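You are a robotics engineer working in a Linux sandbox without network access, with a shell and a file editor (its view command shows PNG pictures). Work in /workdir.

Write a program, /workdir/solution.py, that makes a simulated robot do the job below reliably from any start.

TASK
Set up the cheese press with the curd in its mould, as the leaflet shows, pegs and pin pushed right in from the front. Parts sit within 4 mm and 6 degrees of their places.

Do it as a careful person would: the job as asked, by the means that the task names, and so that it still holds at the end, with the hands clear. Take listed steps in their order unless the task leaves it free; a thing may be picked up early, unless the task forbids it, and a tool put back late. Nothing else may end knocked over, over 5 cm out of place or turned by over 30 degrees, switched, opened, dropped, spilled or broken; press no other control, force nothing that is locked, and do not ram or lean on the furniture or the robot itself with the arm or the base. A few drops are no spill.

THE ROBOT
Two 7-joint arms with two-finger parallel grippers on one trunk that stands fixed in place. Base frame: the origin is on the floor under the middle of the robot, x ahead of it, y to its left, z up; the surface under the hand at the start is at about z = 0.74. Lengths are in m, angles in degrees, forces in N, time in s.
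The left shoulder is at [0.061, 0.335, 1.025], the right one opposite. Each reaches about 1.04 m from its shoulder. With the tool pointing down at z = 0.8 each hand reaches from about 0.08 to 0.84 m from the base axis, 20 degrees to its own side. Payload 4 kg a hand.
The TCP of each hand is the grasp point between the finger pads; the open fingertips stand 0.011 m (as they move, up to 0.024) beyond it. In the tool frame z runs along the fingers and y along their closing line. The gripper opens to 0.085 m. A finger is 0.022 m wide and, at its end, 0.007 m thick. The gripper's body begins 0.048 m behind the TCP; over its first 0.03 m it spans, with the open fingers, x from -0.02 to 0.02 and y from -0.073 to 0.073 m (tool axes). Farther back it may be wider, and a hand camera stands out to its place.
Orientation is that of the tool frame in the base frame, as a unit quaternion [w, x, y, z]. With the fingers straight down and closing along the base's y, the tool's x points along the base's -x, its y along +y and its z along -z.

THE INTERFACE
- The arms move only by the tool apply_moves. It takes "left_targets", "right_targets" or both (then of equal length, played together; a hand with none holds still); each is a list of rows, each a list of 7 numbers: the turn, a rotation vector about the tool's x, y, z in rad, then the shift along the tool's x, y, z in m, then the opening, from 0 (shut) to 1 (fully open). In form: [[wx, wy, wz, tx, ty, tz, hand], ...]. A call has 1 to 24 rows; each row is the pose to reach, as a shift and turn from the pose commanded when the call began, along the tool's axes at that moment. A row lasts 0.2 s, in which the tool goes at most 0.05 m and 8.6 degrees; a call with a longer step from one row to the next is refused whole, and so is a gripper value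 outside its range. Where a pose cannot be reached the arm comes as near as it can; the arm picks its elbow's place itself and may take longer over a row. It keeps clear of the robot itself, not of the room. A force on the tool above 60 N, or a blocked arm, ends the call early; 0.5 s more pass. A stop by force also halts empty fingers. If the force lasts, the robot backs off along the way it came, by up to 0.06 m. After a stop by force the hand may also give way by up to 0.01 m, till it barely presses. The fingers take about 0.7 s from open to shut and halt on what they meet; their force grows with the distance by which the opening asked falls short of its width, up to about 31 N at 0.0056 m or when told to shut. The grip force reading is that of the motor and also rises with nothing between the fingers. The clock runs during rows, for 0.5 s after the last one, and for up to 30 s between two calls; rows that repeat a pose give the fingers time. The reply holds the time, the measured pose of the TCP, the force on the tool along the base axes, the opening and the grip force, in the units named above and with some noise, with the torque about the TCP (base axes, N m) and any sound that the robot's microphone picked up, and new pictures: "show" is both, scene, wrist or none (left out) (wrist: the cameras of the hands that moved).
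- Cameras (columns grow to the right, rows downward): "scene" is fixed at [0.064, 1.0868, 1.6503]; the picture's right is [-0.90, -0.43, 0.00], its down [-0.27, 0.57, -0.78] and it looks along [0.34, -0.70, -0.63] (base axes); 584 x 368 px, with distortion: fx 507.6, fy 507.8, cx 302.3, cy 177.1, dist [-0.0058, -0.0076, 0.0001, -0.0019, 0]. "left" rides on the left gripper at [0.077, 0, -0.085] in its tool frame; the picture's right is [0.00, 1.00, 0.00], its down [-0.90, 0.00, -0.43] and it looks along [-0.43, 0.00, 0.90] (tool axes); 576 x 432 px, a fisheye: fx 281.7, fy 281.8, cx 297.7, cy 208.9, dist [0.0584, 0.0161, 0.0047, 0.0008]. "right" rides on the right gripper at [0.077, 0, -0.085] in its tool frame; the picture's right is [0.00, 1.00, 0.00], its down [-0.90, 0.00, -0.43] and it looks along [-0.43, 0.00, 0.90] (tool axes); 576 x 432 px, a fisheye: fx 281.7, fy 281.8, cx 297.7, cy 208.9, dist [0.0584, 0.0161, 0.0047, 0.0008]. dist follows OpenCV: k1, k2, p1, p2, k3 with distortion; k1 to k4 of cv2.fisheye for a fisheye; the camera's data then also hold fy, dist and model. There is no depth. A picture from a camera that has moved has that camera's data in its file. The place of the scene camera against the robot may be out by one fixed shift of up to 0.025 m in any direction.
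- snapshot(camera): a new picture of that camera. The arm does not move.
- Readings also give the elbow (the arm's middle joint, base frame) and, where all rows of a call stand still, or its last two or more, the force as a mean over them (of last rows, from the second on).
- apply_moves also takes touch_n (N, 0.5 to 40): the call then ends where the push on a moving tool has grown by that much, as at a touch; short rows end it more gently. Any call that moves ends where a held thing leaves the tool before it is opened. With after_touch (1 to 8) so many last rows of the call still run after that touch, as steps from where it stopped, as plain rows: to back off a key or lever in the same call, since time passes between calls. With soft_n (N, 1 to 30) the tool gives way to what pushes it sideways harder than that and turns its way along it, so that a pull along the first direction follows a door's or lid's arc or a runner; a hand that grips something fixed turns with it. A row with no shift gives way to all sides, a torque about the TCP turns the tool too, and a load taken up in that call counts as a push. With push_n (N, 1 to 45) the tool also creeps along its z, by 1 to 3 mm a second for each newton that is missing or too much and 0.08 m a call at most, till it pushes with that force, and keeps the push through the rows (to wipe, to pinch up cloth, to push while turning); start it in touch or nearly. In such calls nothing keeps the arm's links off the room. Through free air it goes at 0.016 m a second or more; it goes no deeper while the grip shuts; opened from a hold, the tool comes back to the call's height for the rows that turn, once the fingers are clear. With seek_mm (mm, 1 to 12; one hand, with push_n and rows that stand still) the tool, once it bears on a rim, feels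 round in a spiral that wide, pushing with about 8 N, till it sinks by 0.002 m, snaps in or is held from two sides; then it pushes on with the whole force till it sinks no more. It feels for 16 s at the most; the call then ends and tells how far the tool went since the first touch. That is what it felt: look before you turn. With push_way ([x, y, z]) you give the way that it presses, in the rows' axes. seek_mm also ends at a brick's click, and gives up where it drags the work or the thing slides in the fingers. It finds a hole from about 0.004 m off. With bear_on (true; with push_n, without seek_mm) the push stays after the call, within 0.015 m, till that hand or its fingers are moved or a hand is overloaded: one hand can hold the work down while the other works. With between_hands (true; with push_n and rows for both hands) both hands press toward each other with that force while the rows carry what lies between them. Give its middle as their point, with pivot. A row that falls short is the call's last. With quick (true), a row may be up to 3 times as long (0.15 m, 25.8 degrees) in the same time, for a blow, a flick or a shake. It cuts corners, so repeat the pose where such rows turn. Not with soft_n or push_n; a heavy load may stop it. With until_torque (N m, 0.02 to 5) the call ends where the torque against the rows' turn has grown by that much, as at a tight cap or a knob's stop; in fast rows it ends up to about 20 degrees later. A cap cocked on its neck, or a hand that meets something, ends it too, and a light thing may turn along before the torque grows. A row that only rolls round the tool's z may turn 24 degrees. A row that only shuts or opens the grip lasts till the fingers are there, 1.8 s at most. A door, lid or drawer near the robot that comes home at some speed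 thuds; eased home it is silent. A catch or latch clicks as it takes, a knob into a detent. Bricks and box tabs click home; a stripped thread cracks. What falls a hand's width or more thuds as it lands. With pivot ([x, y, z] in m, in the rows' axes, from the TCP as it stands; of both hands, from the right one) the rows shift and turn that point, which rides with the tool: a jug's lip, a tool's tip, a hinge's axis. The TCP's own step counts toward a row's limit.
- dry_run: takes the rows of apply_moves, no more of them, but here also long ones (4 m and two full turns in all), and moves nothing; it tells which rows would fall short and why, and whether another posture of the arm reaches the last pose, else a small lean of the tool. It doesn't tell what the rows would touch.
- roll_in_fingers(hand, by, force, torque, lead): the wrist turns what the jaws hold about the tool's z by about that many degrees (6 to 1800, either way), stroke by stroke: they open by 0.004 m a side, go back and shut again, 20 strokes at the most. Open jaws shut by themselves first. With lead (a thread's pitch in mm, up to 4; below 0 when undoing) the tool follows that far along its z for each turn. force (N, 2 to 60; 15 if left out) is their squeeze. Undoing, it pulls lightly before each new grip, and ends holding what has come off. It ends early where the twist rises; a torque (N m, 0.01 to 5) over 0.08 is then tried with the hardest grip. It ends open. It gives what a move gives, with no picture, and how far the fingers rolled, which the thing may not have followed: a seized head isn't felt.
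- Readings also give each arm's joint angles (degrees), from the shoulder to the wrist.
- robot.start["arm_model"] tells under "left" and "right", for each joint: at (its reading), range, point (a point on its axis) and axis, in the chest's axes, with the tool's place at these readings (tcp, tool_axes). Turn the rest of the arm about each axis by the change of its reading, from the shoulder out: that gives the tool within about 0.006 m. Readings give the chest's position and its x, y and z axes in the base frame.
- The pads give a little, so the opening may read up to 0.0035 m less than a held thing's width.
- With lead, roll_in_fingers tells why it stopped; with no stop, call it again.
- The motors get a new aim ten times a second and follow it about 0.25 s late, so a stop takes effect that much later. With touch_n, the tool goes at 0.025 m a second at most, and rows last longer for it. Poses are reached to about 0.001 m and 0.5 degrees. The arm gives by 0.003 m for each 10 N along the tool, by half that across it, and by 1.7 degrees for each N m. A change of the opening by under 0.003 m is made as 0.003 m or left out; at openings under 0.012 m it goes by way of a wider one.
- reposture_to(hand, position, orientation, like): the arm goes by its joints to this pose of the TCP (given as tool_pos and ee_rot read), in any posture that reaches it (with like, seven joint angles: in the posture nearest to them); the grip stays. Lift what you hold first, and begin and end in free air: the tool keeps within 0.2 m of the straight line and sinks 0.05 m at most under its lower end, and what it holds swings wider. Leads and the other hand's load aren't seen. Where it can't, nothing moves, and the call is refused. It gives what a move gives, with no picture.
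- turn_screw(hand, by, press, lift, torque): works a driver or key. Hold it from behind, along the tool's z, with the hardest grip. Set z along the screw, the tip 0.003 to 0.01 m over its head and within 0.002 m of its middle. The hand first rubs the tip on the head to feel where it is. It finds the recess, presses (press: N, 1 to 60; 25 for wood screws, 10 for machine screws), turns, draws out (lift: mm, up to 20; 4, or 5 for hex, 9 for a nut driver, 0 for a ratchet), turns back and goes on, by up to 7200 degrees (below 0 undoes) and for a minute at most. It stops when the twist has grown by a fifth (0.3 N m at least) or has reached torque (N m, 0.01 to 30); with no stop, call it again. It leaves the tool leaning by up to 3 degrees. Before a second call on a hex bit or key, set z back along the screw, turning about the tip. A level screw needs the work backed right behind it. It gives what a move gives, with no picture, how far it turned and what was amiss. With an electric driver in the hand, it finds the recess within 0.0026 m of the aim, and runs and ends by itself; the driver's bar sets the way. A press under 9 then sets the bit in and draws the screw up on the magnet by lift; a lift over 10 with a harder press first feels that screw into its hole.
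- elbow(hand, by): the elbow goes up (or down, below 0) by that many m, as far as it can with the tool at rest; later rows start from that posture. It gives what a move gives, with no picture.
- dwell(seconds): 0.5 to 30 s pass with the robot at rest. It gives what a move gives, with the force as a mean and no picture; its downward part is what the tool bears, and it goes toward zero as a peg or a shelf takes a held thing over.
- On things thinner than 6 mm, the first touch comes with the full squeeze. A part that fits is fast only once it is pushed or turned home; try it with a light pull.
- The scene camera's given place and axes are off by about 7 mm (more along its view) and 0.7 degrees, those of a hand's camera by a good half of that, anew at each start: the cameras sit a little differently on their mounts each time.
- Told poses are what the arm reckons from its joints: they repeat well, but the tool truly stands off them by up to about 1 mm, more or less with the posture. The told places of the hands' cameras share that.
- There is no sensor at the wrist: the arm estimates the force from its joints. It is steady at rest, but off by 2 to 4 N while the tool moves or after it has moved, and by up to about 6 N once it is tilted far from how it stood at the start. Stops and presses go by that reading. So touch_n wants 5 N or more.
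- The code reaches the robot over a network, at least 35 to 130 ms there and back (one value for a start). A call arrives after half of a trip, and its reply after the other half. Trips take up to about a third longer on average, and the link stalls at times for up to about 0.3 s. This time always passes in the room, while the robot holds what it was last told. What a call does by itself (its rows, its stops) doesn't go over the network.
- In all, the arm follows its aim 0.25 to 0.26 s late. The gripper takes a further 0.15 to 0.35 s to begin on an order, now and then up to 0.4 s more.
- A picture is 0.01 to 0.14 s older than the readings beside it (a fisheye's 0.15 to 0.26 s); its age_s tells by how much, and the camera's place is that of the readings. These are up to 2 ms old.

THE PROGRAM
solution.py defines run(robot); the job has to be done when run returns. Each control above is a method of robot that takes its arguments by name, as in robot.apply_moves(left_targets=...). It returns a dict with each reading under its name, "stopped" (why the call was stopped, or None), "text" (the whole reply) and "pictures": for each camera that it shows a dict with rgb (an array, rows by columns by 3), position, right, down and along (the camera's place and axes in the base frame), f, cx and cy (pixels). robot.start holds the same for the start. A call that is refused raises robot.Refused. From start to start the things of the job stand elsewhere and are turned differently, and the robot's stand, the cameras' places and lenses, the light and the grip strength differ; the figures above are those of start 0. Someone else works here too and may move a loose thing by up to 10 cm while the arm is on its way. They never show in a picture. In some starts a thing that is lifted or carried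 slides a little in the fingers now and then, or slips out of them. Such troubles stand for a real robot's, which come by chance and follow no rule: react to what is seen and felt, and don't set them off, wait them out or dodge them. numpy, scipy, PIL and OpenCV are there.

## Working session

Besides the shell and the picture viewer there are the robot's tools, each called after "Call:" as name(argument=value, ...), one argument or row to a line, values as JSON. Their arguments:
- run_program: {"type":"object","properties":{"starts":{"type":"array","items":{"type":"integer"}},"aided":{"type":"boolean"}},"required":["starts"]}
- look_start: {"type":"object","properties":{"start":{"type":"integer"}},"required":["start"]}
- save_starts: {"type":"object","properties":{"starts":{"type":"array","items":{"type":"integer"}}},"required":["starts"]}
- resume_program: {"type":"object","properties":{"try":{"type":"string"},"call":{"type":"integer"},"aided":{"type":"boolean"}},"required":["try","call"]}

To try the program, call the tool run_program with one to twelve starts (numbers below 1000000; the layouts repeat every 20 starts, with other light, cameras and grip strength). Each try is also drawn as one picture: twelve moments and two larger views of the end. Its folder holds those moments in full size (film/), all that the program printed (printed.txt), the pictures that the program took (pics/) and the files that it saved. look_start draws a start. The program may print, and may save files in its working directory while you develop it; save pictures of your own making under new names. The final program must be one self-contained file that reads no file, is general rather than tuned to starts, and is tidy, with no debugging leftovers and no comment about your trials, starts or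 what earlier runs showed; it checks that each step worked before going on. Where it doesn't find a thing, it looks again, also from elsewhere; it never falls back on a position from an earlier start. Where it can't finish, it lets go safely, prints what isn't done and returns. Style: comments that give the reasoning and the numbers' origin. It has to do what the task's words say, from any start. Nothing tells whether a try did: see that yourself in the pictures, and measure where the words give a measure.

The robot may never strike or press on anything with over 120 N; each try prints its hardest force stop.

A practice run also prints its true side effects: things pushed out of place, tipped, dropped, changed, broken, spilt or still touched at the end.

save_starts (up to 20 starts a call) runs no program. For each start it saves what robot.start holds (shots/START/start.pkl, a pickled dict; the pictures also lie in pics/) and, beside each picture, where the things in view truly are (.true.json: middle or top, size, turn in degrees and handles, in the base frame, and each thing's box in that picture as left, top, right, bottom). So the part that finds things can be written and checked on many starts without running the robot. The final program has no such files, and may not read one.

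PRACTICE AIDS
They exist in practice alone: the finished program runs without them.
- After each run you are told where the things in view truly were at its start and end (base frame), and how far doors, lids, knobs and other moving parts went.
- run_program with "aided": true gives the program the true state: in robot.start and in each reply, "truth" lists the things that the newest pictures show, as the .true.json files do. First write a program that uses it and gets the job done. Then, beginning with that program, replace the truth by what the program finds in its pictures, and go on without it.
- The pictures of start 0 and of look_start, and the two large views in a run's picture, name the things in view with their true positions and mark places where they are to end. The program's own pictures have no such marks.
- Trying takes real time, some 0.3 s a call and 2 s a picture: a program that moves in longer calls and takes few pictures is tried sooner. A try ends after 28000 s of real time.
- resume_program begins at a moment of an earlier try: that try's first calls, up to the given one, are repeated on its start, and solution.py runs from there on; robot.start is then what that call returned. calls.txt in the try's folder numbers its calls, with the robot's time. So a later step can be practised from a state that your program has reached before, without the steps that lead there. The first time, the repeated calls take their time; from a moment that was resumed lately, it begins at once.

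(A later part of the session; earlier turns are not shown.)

```bash
cd /workdir && ls -la . src hooks tmp | head -100 && cat build.py
```

```text
.:
total 132
drwxr-xr-x  9 agent agent  4096 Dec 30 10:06 .
drwxr-xr-x 22 root  root   4096 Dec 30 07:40 ..
-rw-r--r--  1 agent agent  3571 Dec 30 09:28 base0.py
-rw-r--r--  1 agent agent   413 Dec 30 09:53 build.py
-rw-r--r--  1 agent agent  5432 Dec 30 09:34 dev.py
-rw-r--r--  1 agent agent  2123 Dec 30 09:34 fit1.py
-rw-r--r--  1 agent agent  4263 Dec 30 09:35 fit2.py
-rw-r--r--  1 agent agent   566 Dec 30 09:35 fit3.py
-rw-r--r--  1 agent agent  1002 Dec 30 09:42 fit4.py
-rw-r--r--  1 agent agent  2673 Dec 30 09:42 fit5.py
-rw-r--r--  1 agent agent  3453 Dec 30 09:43 fit6.py
drwxr-xr-x  2 agent agent  4096 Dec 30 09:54 hooks
-rw-r--r--  1 agent agent   596 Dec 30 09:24 montage.py
-rw-r--r--  1 agent agent  2337 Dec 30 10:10 off.py
drwxr-xr-x  2 agent agent  4096 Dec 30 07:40 pics
drwxr-xr-x 29 agent agent  4096 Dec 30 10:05 runs
-rw-r--r--  1 agent agent   555 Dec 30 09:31 sheet.py
drwxr-xr-x 22 agent agent  4096 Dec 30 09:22 shots
-rw-r--r--  1 agent agent 36545 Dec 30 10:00 solution.py
drwxr-xr-x  2 agent agent  4096 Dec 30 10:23 src
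drwxr-xr-x  3 agent agent  4096 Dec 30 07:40 start0
drwxr-xr-x  2 agent agent  4096 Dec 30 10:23 tmp

hooks:
total 12
drwxr-xr-x 2 agent agent 4096 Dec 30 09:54 .
drwxr-xr-x 9 agent agent 4096 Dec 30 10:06 ..
-rw-r--r-- 1 agent agent 1529 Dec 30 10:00 survey0.py

src:
total 80
drwxr-xr-x 2 agent agent  4096 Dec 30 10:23 .
drwxr-xr-x 9 agent agent  4096 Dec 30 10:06 ..
-rw-r--r-- 1 agent agent  9513 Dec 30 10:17 a_geom.py
-rw-r--r-- 1 agent agent 12876 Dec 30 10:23 b_parts.py
-rw-r--r-- 1 agent agent 12481 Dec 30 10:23 c_sight.py
-rw-r--r-- 1 agent agent  5151 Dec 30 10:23 d_find.py
-rw-r--r-- 1 agent agent  6000 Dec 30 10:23 e_arm.py
-rw-r--r-- 1 agent agent  7946 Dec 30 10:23 f_bench.py
-rw-r--r-- 1 agent agent  2778 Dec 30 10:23 g_plan.py

tmp:
total 7256
drwxr-xr-x 2 agent agent    4096 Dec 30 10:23 .
drwxr-xr-x 9 agent agent    4096 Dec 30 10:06 ..
-rw-r--r-- 1 agent agent  665735 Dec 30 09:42 a.png
-rw-r--r-- 1 agent agent 2033304 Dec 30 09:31 b.png
-rw-r--r-- 1 agent agent     619 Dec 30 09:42 cal7.pkl
-rw-r--r-- 1 agent agent   43839 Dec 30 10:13 fits.pkl
-rw-r--r-- 1 agent agent    3668 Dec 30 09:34 frame.pkl
-rw-r--r-- 1 agent agent    3709 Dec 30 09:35 frame2.pkl
-rw-r--r-- 1 agent agent 1268653 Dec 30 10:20 m.png
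-rw-r--r-- 1 agent agent 2828839 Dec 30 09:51 m2.png
-rw-r--r-- 1 agent agent    2024 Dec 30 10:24 o1.txt
-rw-r--r-- 1 agent agent    2197 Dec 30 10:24 o2.txt
-rw-r--r-- 1 agent agent  380345 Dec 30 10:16 prof
-rw-r--r-- 1 agent agent   56745 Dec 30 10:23 prog.py
-rw-r--r-- 1 agent agent     850 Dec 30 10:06 t1.py
-rw-r--r-- 1 agent agent    1750 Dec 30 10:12 t2.py
-rw-r--r-- 1 agent agent     389 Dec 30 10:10 t3.py
-rw-r--r-- 1 agent agent     636 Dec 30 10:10 t4.py
-rw-r--r-- 1 agent agent    1302 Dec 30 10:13 t5.py
-rw-r--r-- 1 agent agent    1396 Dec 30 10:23 t6.py
-rw-r--r-- 1 agent agent     643 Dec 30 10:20 t7.py
-rw-r--r-- 1 agent agent    1434 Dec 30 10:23 t8.py
-rw-r--r-- 1 agent agent    3395 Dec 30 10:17 world0.pkl
-rw-r--r-- 1 agent agent    3395 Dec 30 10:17 world1.pkl
-rw-r--r-- 1 agent agent    3395 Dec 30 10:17 world10.pkl
-rw-r--r-- 1 agent agent    3395 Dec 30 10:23 world11.pkl
-rw-r--r-- 1 agent agent    3395 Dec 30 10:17 world12.pkl
-rw-r--r-- 1 agent agent    3395 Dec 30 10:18 world13.pkl
-rw-r--r-- 1 agent agent    3395 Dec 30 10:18 world14.pkl
-rw-r--r-- 1 agent agent    3395 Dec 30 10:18 world15.pkl
-rw-r--r-- 1 agent agent    3395 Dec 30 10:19 world16.pkl
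-rw-r--r-- 1 agent agent    3395 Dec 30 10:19 world17.pkl
-rw-r--r-- 1 agent agent    3395 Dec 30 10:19 world18.pkl
-rw-r--r-- 1 agent agent    3395 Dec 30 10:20 world19.pkl
-rw-r--r-- 1 agent agent    3395 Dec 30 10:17 world2.pkl
-rw-r--r-- 1 agent agent    3395 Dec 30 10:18 world3.pkl
-rw-r--r-- 1 agent agent    3395 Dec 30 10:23 world4.pkl
-rw-r--r-- 1 agent agent    3395 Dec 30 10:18 world5.pkl
-rw-r--r-- 1 agent agent    3395 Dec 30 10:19 world6.pkl
-rw-r--r-- 1 agent agent    3395 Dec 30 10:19 world7.pkl
-rw-r--r-- 1 agent agent    3395 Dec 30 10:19 world8.pkl
-rw-r--r-- 1 agent agent    3395 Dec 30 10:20 world9.pkl
"""python3 build.py [hook.py ...] [-o out]: concatenates src/*.py (and dev hooks) into solution.py"""
import glob, sys
args=sys.argv[1:]; out='solution.py'
if '-o' in args: k=args.index('-o'); out=args[k+1]; del args[k:k+2]
text=''.join(open(f).read() for f in sorted(glob.glob('/workdir/src/*.py'))+args)
compile(text,out,'exec'); open('/workdir/'+out,'w').write(text); print(out,len(text.splitlines()),'lines')
```

```bash
cd /workdir && cat src/a_geom.py src/b_parts.py
```

```text
import itertools
from functools import cached_property, lru_cache

import cv2
import numpy as np
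from scipy.spatial.transform import Rotation

MM = 0.001
HANDS = ("left", "right")
UP = np.array([0.0, 0.0, 1.0])
TABLE_Z = 0.74


# ---------------------------------------------------------------- poses (4 x 4 matrices)

def shift(x=0.0, y=0.0, z=0.0):
    T = np.eye(4)
    T[:3, 3] = x, y, z
    return T


def spin(vector):
    T = np.eye(4)
    T[:3, :3] = cv2.Rodrigues(np.array(vector, float))[0]
    return T


def turn(axis, degrees):
    return spin(np.radians(degrees) * np.eye(3)["xyz".index(axis)])


def inv(T):
    out = np.eye(4)
    out[:3, :3] = T[:3, :3].T
    out[:3, 3] = -T[:3, :3].T @ T[:3, 3]
    return out


def carry(T, points):
    return np.asarray(points, float) @ T[:3, :3].T + T[:3, 3]


def twist(T):
    """Shift and rotation vector of a pose, as six numbers."""
    return np.r_[T[:3, 3], Rotation.from_matrix(T[:3, :3]).as_rotvec()]


def untwist(six):
    return shift(*six[:3]) @ spin(six[3:])


def gap(A, B):
    """Distance (m) and angle (degrees) between two poses."""
    six = twist(inv(A) @ B)
    return length(six[:3]), np.degrees(length(six[3:]))


def heading(vector):
    return np.degrees(np.arctan2(vector[1], vector[0]))


def angle_between(a, b):
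    return np.degrees(np.arctan2(length(np.cross(a, b)), np.dot(a, b)))


def length(v):
    return np.sqrt(np.einsum("...i,...i", v, v))


def unit(v):
    return v / np.maximum(length(v), 1e-12)[..., None]


def within(points, low, high):
    return np.logical_and.reduce([(points[..., k] > low[k]) & (points[..., k] < high[k]) for k in range(len(low))])


# ---------------------------------------------------------------- solids, given in mm

class Box:
    """A block; `T` turns it out of the part's axes."""

    def __init__(self, x, y, z, foot=True, T=np.eye(4)):
        self.lo, self.hi = np.sort(np.array([x, y, z], float), axis=1).T * MM
        self.foot, self.T, self.back = foot, T, inv(T)
        self.corners = carry(T, list(itertools.product(*zip(self.lo, self.hi))))

    @cached_property
    def edges(self):
        found = []
        for along in range(3):
            a, b = (along + 1) % 3, (along + 2) % 3
            for ends in itertools.product((self.lo, self.hi), repeat=2):
                start = self.lo.copy()
                start[a], start[b] = ends[0][a], ends[1][b]
                # Where wood stands on wood, the crease shows only as a soft shadow.
                if self.foot or along == 2 or start[2] > self.lo[2]:
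                    end = start.copy()
                    end[along] = self.hi[along]
                    found.append(segment(*carry(self.T, [start, end])))
        return joined(found)

    def outline(self, eye):
        return self.edges

    def skin(self, spacing):
        ticks = [np.linspace(a, b, int((b - a) / spacing) + 2) for a, b in zip(self.lo, self.hi)]
        points = np.stack(np.meshgrid(*ticks), axis=-1).reshape(-1, 3)
        return carry(self.T, points[((points == self.lo) | (points == self.hi)).any(axis=1)])

    def hit(self, eye, rays):
        """The share of each ray after which it enters the solid; inf where it misses."""
        eye, rays = carry(self.back, eye), self.back[:3, :3] @ rays.T + 1e-12
        a, b = (self.lo - eye)[:, None] / rays, (self.hi - eye)[:, None] / rays
        near, far = np.minimum(a, b).max(axis=0), np.maximum(a, b).min(axis=0)
        return np.where((near < far) & (far > 0), near, np.inf)

    def distance(self, points):
        points = carry(self.back, points)
        return length(np.maximum(np.maximum(self.lo - points, points - self.hi), 0))


class Lathe:
    """A turned solid. A profile point is (radius, height), plus 0 if no edge shows there."""

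    def __init__(self, profile, at=(0, 0, 0), axis="z"):
        self.T = shift(*np.array(at) * MM) @ {"x": turn("y", 90), "y": turn("x", -90), "z": np.eye(4)}[axis]
        self.back = inv(self.T)
        self.profile = np.array([p[:2] for p in profile], float) * MM
        self.rims = [circle(p[0] * MM, p[1] * MM) for p in profile if p[0] > 0 and len(p) == 2]
        self.corners = carry(self.T, np.vstack([circle(r, z, 16)[0] for r, z in self.profile]))

    def outline(self, eye):
        eye = carry(self.back, eye)
        found = list(self.rims)
        for (r0, z0), (r1, z1) in zip(self.profile, self.profile[1:]):
            if z1 - z0 > 2.5 * MM:                     # an outer wall: add its two grazing lines
                cosine = (r0 + (r1 - r0) / (z1 - z0) * (eye[2] - z0)) / max(np.hypot(*eye[:2]), 1e-9)
                for side in (-1, 1) if abs(cosine) < 1 else ():
                    a = np.arctan2(eye[1], eye[0]) + side * np.arccos(cosine)
                    out = np.array([np.cos(a), np.sin(a), 0])
                    found.append(segment(out * r0 + UP * z0, out * r1 + UP * z1))
        points, tangents = joined(found)
        return carry(self.T, points), tangents @ self.T[:3, :3].T

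    def skin(self, spacing):
        rings = [circle(r, z, int(2 * np.pi * r / spacing) + 1)[0]
                 for a, b in zip(self.profile, self.profile[1:])
                 for r, z in np.linspace(a, b, int(length(b - a) / spacing) + 2)]
        return carry(self.T, np.vstack(rings))

    def hit(self, eye, rays):
        o, d = carry(self.back, eye), rays @ self.T[:3, :3]
        best = np.full(len(d), np.inf)
        with np.errstate(all="ignore"):
            for (r0, z0), (r1, z1) in zip(self.profile, self.profile[1:]):
                if abs(z1 - z0) < 1e-6:
                    t = (z0 - o[2]) / d[:, 2]
                    r = np.hypot(o[0] + t * d[:, 0], o[1] + t * d[:, 1])
                    best = np.where((t > 0) & (t < best) & ((r - r0) * (r - r1) < 0), t, best)
                    continue
                slope = (r1 - r0) / (z1 - z0)
                r = r0 + slope * (o[2] - z0)
                a = d[:, 0] ** 2 + d[:, 1] ** 2 - (slope * d[:, 2]) ** 2
                b = o[0] * d[:, 0] + o[1] * d[:, 1] - r * slope * d[:, 2]
                root = np.sqrt(b * b - a * (o[0] ** 2 + o[1] ** 2 - r * r))
                for t in ((-b - root) / a, (-b + root) / a):
                    z = o[2] + t * d[:, 2]
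                    best = np.where((t > 0) & (t < best) & ((z - z0) * (z - z1) < 0), t, best)
        return best

    def distance(self, points):
        q = carry(self.back, points)
        q = np.c_[np.hypot(q[:, 0], q[:, 1]), q[:, 2]][:, None]
        a, b = self.profile[:-1], self.profile[1:]
        share = np.clip(((q - a) * (b - a)).sum(-1) / np.maximum(((b - a) ** 2).sum(-1), 1e-12), 0, 1)
        nearest = length(q - a - share[..., None] * (b - a)).min(axis=1)
        with np.errstate(all="ignore"):
            r = a[:, 0] + (q[..., 1] - a[:, 1]) * (b - a)[:, 0] / (b - a)[:, 1]
        crossings = (((a[:, 1] > q[..., 1]) != (b[:, 1] > q[..., 1])) & (r > q[..., 0])).sum(axis=1)
        return np.where(crossings % 2, 0, nearest)


def joined(edges):
    """Several runs of edge samples (points, tangents) as one."""
    return tuple(np.vstack([np.zeros((0, 3))] + [edge[k] for edge in edges]) for k in (0, 1))


def segment(a, b):
    """Edge samples: about one per 2 mm on short edges, sparser on long ones, none in the corners."""
    n = int(min(length(b - a) / (2 * MM), 2.5 * np.sqrt(length(b - a) / MM)))
    share = (np.arange(n)[:, None] + 1) / (n + 1)
    return a + share * (b - a), np.tile(unit(b - a), (n, 1))


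def circle(radius, z, n=None):
    a = np.linspace(0, 2 * np.pi, n or int(np.clip(radius / MM * 2.5, 16, 72)), endpoint=False)
    return (np.c_[radius * np.cos(a), radius * np.sin(a), z + 0 * a],
            np.c_[-np.sin(a), np.cos(a), 0 * a])


def round_hole(radius, at, axis="z"):
    """The rim of a hole, as an edge drawn on a solid's face."""
    return Lathe([(radius, 0)], at, axis).outline(np.zeros(3))


def square_hole(half, at):
    corners = (np.array([(1, 1, 0), (-1, 1, 0), (-1, -1, 0), (1, -1, 0)]) * half + at) * MM
    return joined([segment(corners[k - 1], corners[k]) for k in range(4)])


class Shape:
    """Solids, plus edges that are only drawn on their faces."""

    def __init__(self, solids, marks=()):
        self.solids, self.marks = solids, list(marks)
        self.corners = np.vstack([s.corners for s in solids])
        self.lo, self.hi = self.corners.min(axis=0), self.corners.max(axis=0)
        self.middle = (self.lo + self.hi) / 2
        self.radius = length(self.corners - self.middle).max() + MM

    @cached_property
    def skin(self):
        return np.vstack([s.skin(max(4 * MM, self.radius / 45)) for s in self.solids])

    def outline(self, eye):
        return joined([s.outline(eye) for s in self.solids] + self.marks)

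    def hit(self, eye, rays):
        near = length(self.middle - eye) ** 2 - (unit(rays) @ (self.middle - eye)) ** 2 < self.radius ** 2
        share = np.full(len(rays), np.inf)
        if near.any():
            rays = rays[near]
            share[near] = np.min([s.hit(eye, rays) for s in self.solids], axis=0)
        return share

    def hides(self, eye, points):
        rays = points - eye
        return self.hit(eye, rays) < 1 - 0.6 * MM / length(rays)

    def nearest(self, points, limit):
        """The least distance of any of the points from the shape, up to `limit`."""
        points = points[within(points, self.lo - limit, self.hi + limit)]
        return min([limit] + [s.distance(points).min() for s in self.solids if len(points)])


# ---------------------------------------------------------------- the hand

DOWN = turn("y", 180)                          # fingers straight down, camera toward the robot
MOUNT = shift(0.077, 0, -0.085) @ turn("y", -25.5) @ turn("z", 90)    # the camera in the tool frame
OPEN = 85.0                                    # mm
PAD = 11.0                                     # half a finger's width, mm


def tip_reach(width):
    """How far the fingertips stand beyond the TCP (mm): they swing on links of 57.5 mm."""
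    return 10.8 + np.sqrt(57.5 ** 2 - (37 - (OPEN - width) / 2) ** 2) - 44


def link(start, end, half_width, half_thickness):
    """A bar of the finger linkage between two points (y, z) of the tool frame."""
    dy, dz = np.subtract(end, start)
    T = shift(0, *np.array(start) * MM) @ turn("x", np.degrees(np.arctan2(dz, dy)))
    return Box((-half_width, half_width), (-3, np.hypot(dy, dz) + 3), (-half_thickness, half_thickness), T=T)


@lru_cache(maxsize=None)
def hand_shapes(width, grown=0.0):
    """The fingertips and the rest of the hand at an opening (mm), as measured in pictures of
    one hand taken by the other. A `grown` hand is the one that its own camera sees."""
    y, tip, g = width / 2, tip_reach(width), grown
    knuckle = np.interp(width, (0, OPEN), (55, 62)), np.interp(width, (0, OPEN), (-62, -88))
    tips, rest = [], [Box((-19 - g, 19 + g), (-20, 20), (-100, -47 + g)),         # palm
                      Box((-19, 19), (-40, 40), (-100, -65))]
    if not grown:
        rest += [Lathe([(0, -360), (52, -360), (52, -260), (39, -150), (38, -97), (0, -97)]),    # wrist
                 Box((-55, -30), (-19, 19), (-121, -80)),                         # cable housing
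                 Box((35, 81), (-47, 47), (-160, -134)),                          # the arm's sensor head
                 Box((38, 99), (-16, 16), (-122, -80))]                           # camera and bracket
    for s in (-1, 1):
        tips += [Box((-PAD - g, PAD + g), (s * (y - g / 2), s * (y + 7 + g)), (tip - 38, tip + g)),
                 Box((-8 - g, 8 + g), (s * (y + 6), s * (y + 11.5 + g)), (tip - 38, tip - 7 + g))]
        rest += [Box((-14 - g, 14 + g), (s * (y + 2 - g), s * (y + 32 + g)), (tip - 52, tip - 37 + g)),
                 link((s * (y + 25), tip - 46), (s * knuckle[0], knuckle[1]), 14 + g, 7 + g),
                 link((s * knuckle[0], knuckle[1]), (s * 30, -84), 14, 7),
                 link((s * (y + 8), tip - 45), (s * 13, -76), 19.5 + g, 6.5 + g)]
    return Shape(tips), Shape(rest)


# The open finger pads: a target for the camera that is fixed in the tool frame.
PADS = Shape([Box((-10.9, 10.9), (s * 42.57, s * 49.15), (-26.3, 10.9)) for s in (-1, 1)])


class Grasp:
    """The hand's pose in a part's frame, closing along the part's y.

    (x, z) is the middle of the fingertips' lowest line, in mm. With `lean` the wrist
    moves toward -x; the camera is on the -x side, or with `flip` on the +x side."""

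    def __init__(self, width, x, z, lean=0, flip=False, base=np.eye(4), cost=0.0):
        lifted = z + PAD * abs(np.sin(np.radians(lean)))
        self.T = (base @ shift(x * MM, 0, lifted * MM) @ turn("y", -lean) @ turn("z", 180 * flip)
                  @ DOWN @ shift(z=-tip_reach(width) * MM))
        self.width, self.cost = width, cost + abs(lean) / 25


def round_grasps(width, z, base=np.eye(4)):
    """Across a round part. A leaning pad is moved on, so that its low corner stays near the part."""
    return [Grasp(width, 5 if lean else 0, z, lean, flip, base)
            for lean, flip in ((0, False), (18, False), (18, True), (35, True))]


# ---------------------------------------------------------------- the press and its parts
# All sizes are in mm and were measured by fitting these shapes to close-up pictures.
# In the frame's axes x runs to the right (seen from the front), y to the back and z up
# from the table, with the origin under the middle of the base.

MID_X, MID_Y = -55.0, 32.6                     # the middle of the platform
POSTS = MID_X - 75, MID_X + 75                 # the tall post and the short one
BASE_Z, PLATFORM_Z, SHOULDER_Z, PEG_Z, PIN_Z = 18.4, 52.6, 159.2, 179.7, 222.0
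SPIKE_X = 270.0                                # from the lever's pivot to the spike for the weights


def frame_shape():
    solids = [Box((-164.4, 164.4), (-97, 97), (0, BASE_Z)),
              Box((MID_X - 57.5, MID_X + 57.5), (MID_Y - 57.9, MID_Y + 57.9), (BASE_Z, PLATFORM_Z), False),
              Lathe([(28.8, BASE_Z, 0), (28.8, 24.7), (23.4, 24.7), (23.4, BASE_Z, 0)], (MID_X, -59, 0))]
    marks = []
    for s, x, top, holes in ((-1, POSTS[0], 235.8, (PEG_Z, PIN_Z)), (1, POSTS[1], 208.5, (PEG_Z,))):
        for half_x, half_y, z in ((12.7, 16.3, (BASE_Z, SHOULDER_Z)), (7, 6.95, (SHOULDER_Z, top - 4)),
                                  (4.1, 4.1, (top - 0.5, top))):
            solids.append(Box((x - half_x, x + half_x), (MID_Y - half_y, MID_Y + half_y), z, False))
        cleat = PLATFORM_Z, 57.9
        solids.append(Box((MID_X + s * 50.5, MID_X + s * 57), (MID_Y - 30, MID_Y + 30), cleat, False))
        for t in (-1, 1):
            solids.append(Box((MID_X + s * 20.7, MID_X + s * 44.3), (MID_Y + t * 50.5, MID_Y + t * 57), cleat, False))
            marks += [round_hole(3.42, (x, MID_Y + t * 6.95, z), "y") for z in holes]
    return Shape(solids, marks)


def pot_shape(foot, rim, bore, height, floor, floor_z):
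    return Shape([Lathe([(0, 0), (foot, 0), (rim, height), (bore, height), (floor, floor_z), (0, floor_z)])])


def pan_shape():
    out, inner, wall = 48.8, 45.9, (3.2, 16)
    solids = [Box((-out, out), (-out, out), (0, 3.2)), Box((-out, out), (inner, out), wall, False)]
    for s in (-1, 1):
        solids += [Box((s * inner, s * out), (-out, out), wall, False),
                   Box((s * 6.8, s * out), (-out, -inner), wall, False),
                   Box((s * 6.8, s * 8.7), (-77.4, -out), (0, 8.8))]            # the spout's cheeks
        solids += [Lathe([(3, 3.2), (1.5, 9, 0), (0, 9)], (s * 29.2, t * 29.2, 0)) for t in (-1, 1)]
    return Shape(solids)


def peg_shape(head, half, radius, length):
    """Along x, with the origin where the shaft leaves the head."""
    return Shape([Box((-head, 0), (-half, half), (-half, half)),
                  Lathe([(radius, 0, 0), (radius, length - 3, 0), (1.1, length), (0, length)], axis="x")])


def lever_shape():
    """Along x, with the origin under the pivot."""
    solids = [Box((15.5, 292), (-7.5, 7.5), (0, 19)),
              Lathe([(0, 19), (14.9, 19), (14.9, 22.3), (3.1, 22.3, 0), (3.1, 60, 0), (1.5, 63.5), (0, 63.5)],
                    (SPIKE_X, 0, 0))]
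    solids += [Box((-13, 41), (s * 7.5, s * 13.6), (0, 19)) for s in (-1, 1)]
    return Shape(solids, [round_hole(3.45, (0, y, 9.7), "y") for y in (-13.6, -7.5, 7.5, 13.6)])


def weight_shape(radius, height):
    return Shape([Lathe([(4.1, 0, 0), (radius, 0), (radius, height), (4.1, height), (4.1, 0, 0)])])


def at(x=0.0, y=0.0, z=0.0):
    return shift(x * MM, y * MM, z * MM)


class Kind:
    """What is known of a part beforehand.

    `seat` is its pose in the frame of the part it goes `on`; it gets there along `way`
    (in its own axes) from `travel` mm off. `alike` lists the turns that leave it the same,
    `rests` the ways in which it can lie on the table."""

    def __init__(self, name, shape, colour, on=None, seat=None, travel=0, grasps=(), alike=(np.eye(4),),
                 rests=(np.eye(4),), way=(0, 0, -1), squeeze=8.0, drop=0.0, yaws=(0, 360)):
        self.name, self.shape, self.colour, self.on, self.seat = name, shape, colour, on, seat
        self.travel, self.grasps, self.alike, self.way = travel, grasps, alike, np.array(way, float)
        self.rests = [shift(z=-carry(T, shape.corners)[:, 2].min()) @ T for T in rests]
        self.squeeze, self.drop, self.yaws = squeeze, drop, yaws
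        self.round = alike is ROUND


# Colours are ranges of lightness, redness, yellowness and contrast: see View.tints.
ANY, NEUTRAL = (-9, 9), (-0.05, 0.08)
WOOD = (-0.8, 0.6), (0.11, 0.28), (0.16, 0.4), ANY
BRASS = ANY, (0.06, 0.4), (0.38, 9), ANY
YELLOW = ANY, (0.08, 0.4), (0.6, 9), ANY
CREAM = (-0.35, 9), (-0.02, 0.115), (0.14, 0.4), ANY
BROWN = (-1.3, -0.22), (0.08, 0.4), (0.02, 0.24), ANY
BLUE = ANY, (-9, 0), (-9, -0.11), ANY
RED = ANY, (0.45, 9), ANY, ANY
GREEN = ANY, (-9, -0.08), (0.07, 9), ANY
BLACK = (-9, -0.45), NEUTRAL, NEUTRAL, ANY
WHITE = (0.1, 9), NEUTRAL, (-0.03, 0.11), (0.04, 9)    # unlike the wall, it has detail
STEEL = ANY, NEUTRAL, NEUTRAL, (0.06, 9)       # as grey as the table: only its edges show

ROUND = [turn("z", a) for a in range(0, 360, 15)]
SQUARE = [turn("x", a) for a in range(0, 360, 90)]
BOTH_WAYS = (False, True)

# The pads stay 2.5 mm behind the head's face, so that the head, not a finger, meets the wood.
PEG_GRASPS = [Grasp(14, -2.5 - PAD * np.cos(np.radians(lean)), -5, lean, flip, cost=cost)
              for lean, flip, cost in ((0, False, 0.9), (15, False, 0), (30, False, 0),
                                       (30, True, 0.8), (45, True, 0.8), (60, True, 0.8))]
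PEG_SHAPE = peg_shape(19.4, 6.8, 2.85, 36.4)

FRAME = Kind("frame", frame_shape(), WOOD)
CUP = Kind("whey cup", pot_shape(21.8, 25.7, 22.7, 31, 19.5, 3.9), BLUE, "frame", at(MID_X, -59, BASE_Z), 14,
           round_grasps(51.5, 15), ROUND)
# Too wide for the jaws, the pan is taken by its back wall, between the two cleats there.
PAN = Kind("drip pan", pan_shape(), STEEL, "frame", at(MID_X, MID_Y, PLATFORM_Z), 13,
           [Grasp(3, 0, 5, lean, flip, at(y=47.4)) for lean in (0, -18, 18) for flip in BOTH_WAYS])
MOULD = Kind("mould", pot_shape(34.7, 37.7, 34.2, 50, 31.4, 5), WHITE, "drip pan", at(z=3.2), 20,
             round_grasps(75.5, 30), ROUND)
LINER = Kind("liner", pot_shape(30.2, 33.9, 30.7, 58, 28.4, 3.5), YELLOW, "mould", at(z=4.5), 53,
             round_grasps(68, 48), ROUND)
# The fingers don't fit between curd and liner: they stop at the rim and the curd sinks the rest.
CURD = Kind("curd", Shape([Lathe([(0, 0), (24, 0, 0), (26.4, 4.5), (26.4, 28, 0), (25.6, 32), (0, 33.5)])]), CREAM,
            "liner", at(z=3.3), 62, round_grasps(53, 21), ROUND, squeeze=1.5, drop=35.5)
FOLLOWER = Kind("follower", Shape([Lathe([(0, 0), (27.7, 0), (27.7, 6.3), (13.05, 6.3, 0), (13.05, 33.3),
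                                          (11, 33.3), (10, 24, 0), (0, 24)])]), RED,
                "liner", at(z=37.3), 28, round_grasps(26, 22), ROUND)
BAR = Kind("guide bar", Shape([Box((-96.7, 96.7), (-16.95, 16.95), (-8, 8))],
                              [hole for z in (-8, 8) for hole in (round_hole(8.65, (0, 0, z)),
                                                                  square_hole(7.6, (-75, 0, z)),
                                                                  square_hole(7.6, (75, 0, z)))]), WOOD,
           "frame", at(MID_X, MID_Y, SHOULDER_Z + 8), 84,
           [Grasp(34, 0, -5.5, lean) for lean in (0, -18, 18, -35)],
           [turn("z", a) @ turn("x", b) for a in (0, 180) for b in (0, 180)])
# A peg is home when its head meets the guide bar's front.
PEGS = [Kind(name, PEG_SHAPE, BROWN, "frame", at(x, MID_Y - 17.2, PEG_Z) @ turn("z", 90), 34,
             PEG_GRASPS, SQUARE, way=(1, 0, 0)) for name, x in zip(("left peg", "right peg"), POSTS)]
PLUNGER = Kind("plunger", Shape([Lathe([(0, 0), (6.6, 0), (8, 2.3, 0), (8, 69.4, 0), (14.95, 69.4), (14.95, 82),
                                        (0, 82)])]), WOOD,
               "guide bar", at(z=-40), 55, round_grasps(30, 66), ROUND, [turn("x", 180)])
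# It stands on its head, so one hand lifts it by the shaft and passes it to the other.
SHAFT_GRASPS = [Grasp(16, 0, -22, lean, flip, turn("x", 180)) for lean, flip in ((0, False), (18, False), (18, True))]
LEVER = Kind("lever", lever_shape(), WOOD, "frame", at(POSTS[0], MID_Y, PIN_Z - 9.7), 30,
             [Grasp(15, 105, 3, lean, flip, cost=1.5 * flip) for lean in (0, -18, 18, -35) for flip in BOTH_WAYS])
PIN = Kind("pivot pin", peg_shape(20.1, 6.6, 2.35, 38.5), BRASS, "frame",
           at(POSTS[0], MID_Y - 13.9, PIN_Z) @ turn("z", 90), 46, PEG_GRASPS, SQUARE, way=(1, 0, 0))
LARGE = Kind("large weight", weight_shape(23.6, 15.5), BLACK, "lever", at(SPIKE_X, 0, 22.3), 48,
             round_grasps(47.5, 2.5), ROUND)
SMALL = Kind("small weight", weight_shape(16.6, 13.5), BRASS, "lever", at(SPIKE_X, 0, 38.3), 32,
             round_grasps(33.5, 2.5), ROUND)
STEPS = [CUP, PAN, MOULD, LINER, CURD, FOLLOWER, BAR, *PEGS, PLUNGER, LEVER, PIN, LARGE, SMALL]

# Things that are only in the way. The leaflet, an A3 sheet, faces the robot and leans back by 27 degrees.
SAUCER = Kind("saucer", Shape([Lathe([(0, 0), (30, 0, 0), (42.7, 8.5), (30, 4, 0), (0, 4)])]), GREEN, alike=ROUND)
LEAFLET = Kind("leaflet", Shape([Box((-210, 210), (0, 2), (0, 297), T=turn("x", -27))]), WHITE, yaws=(-130, -45))
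```

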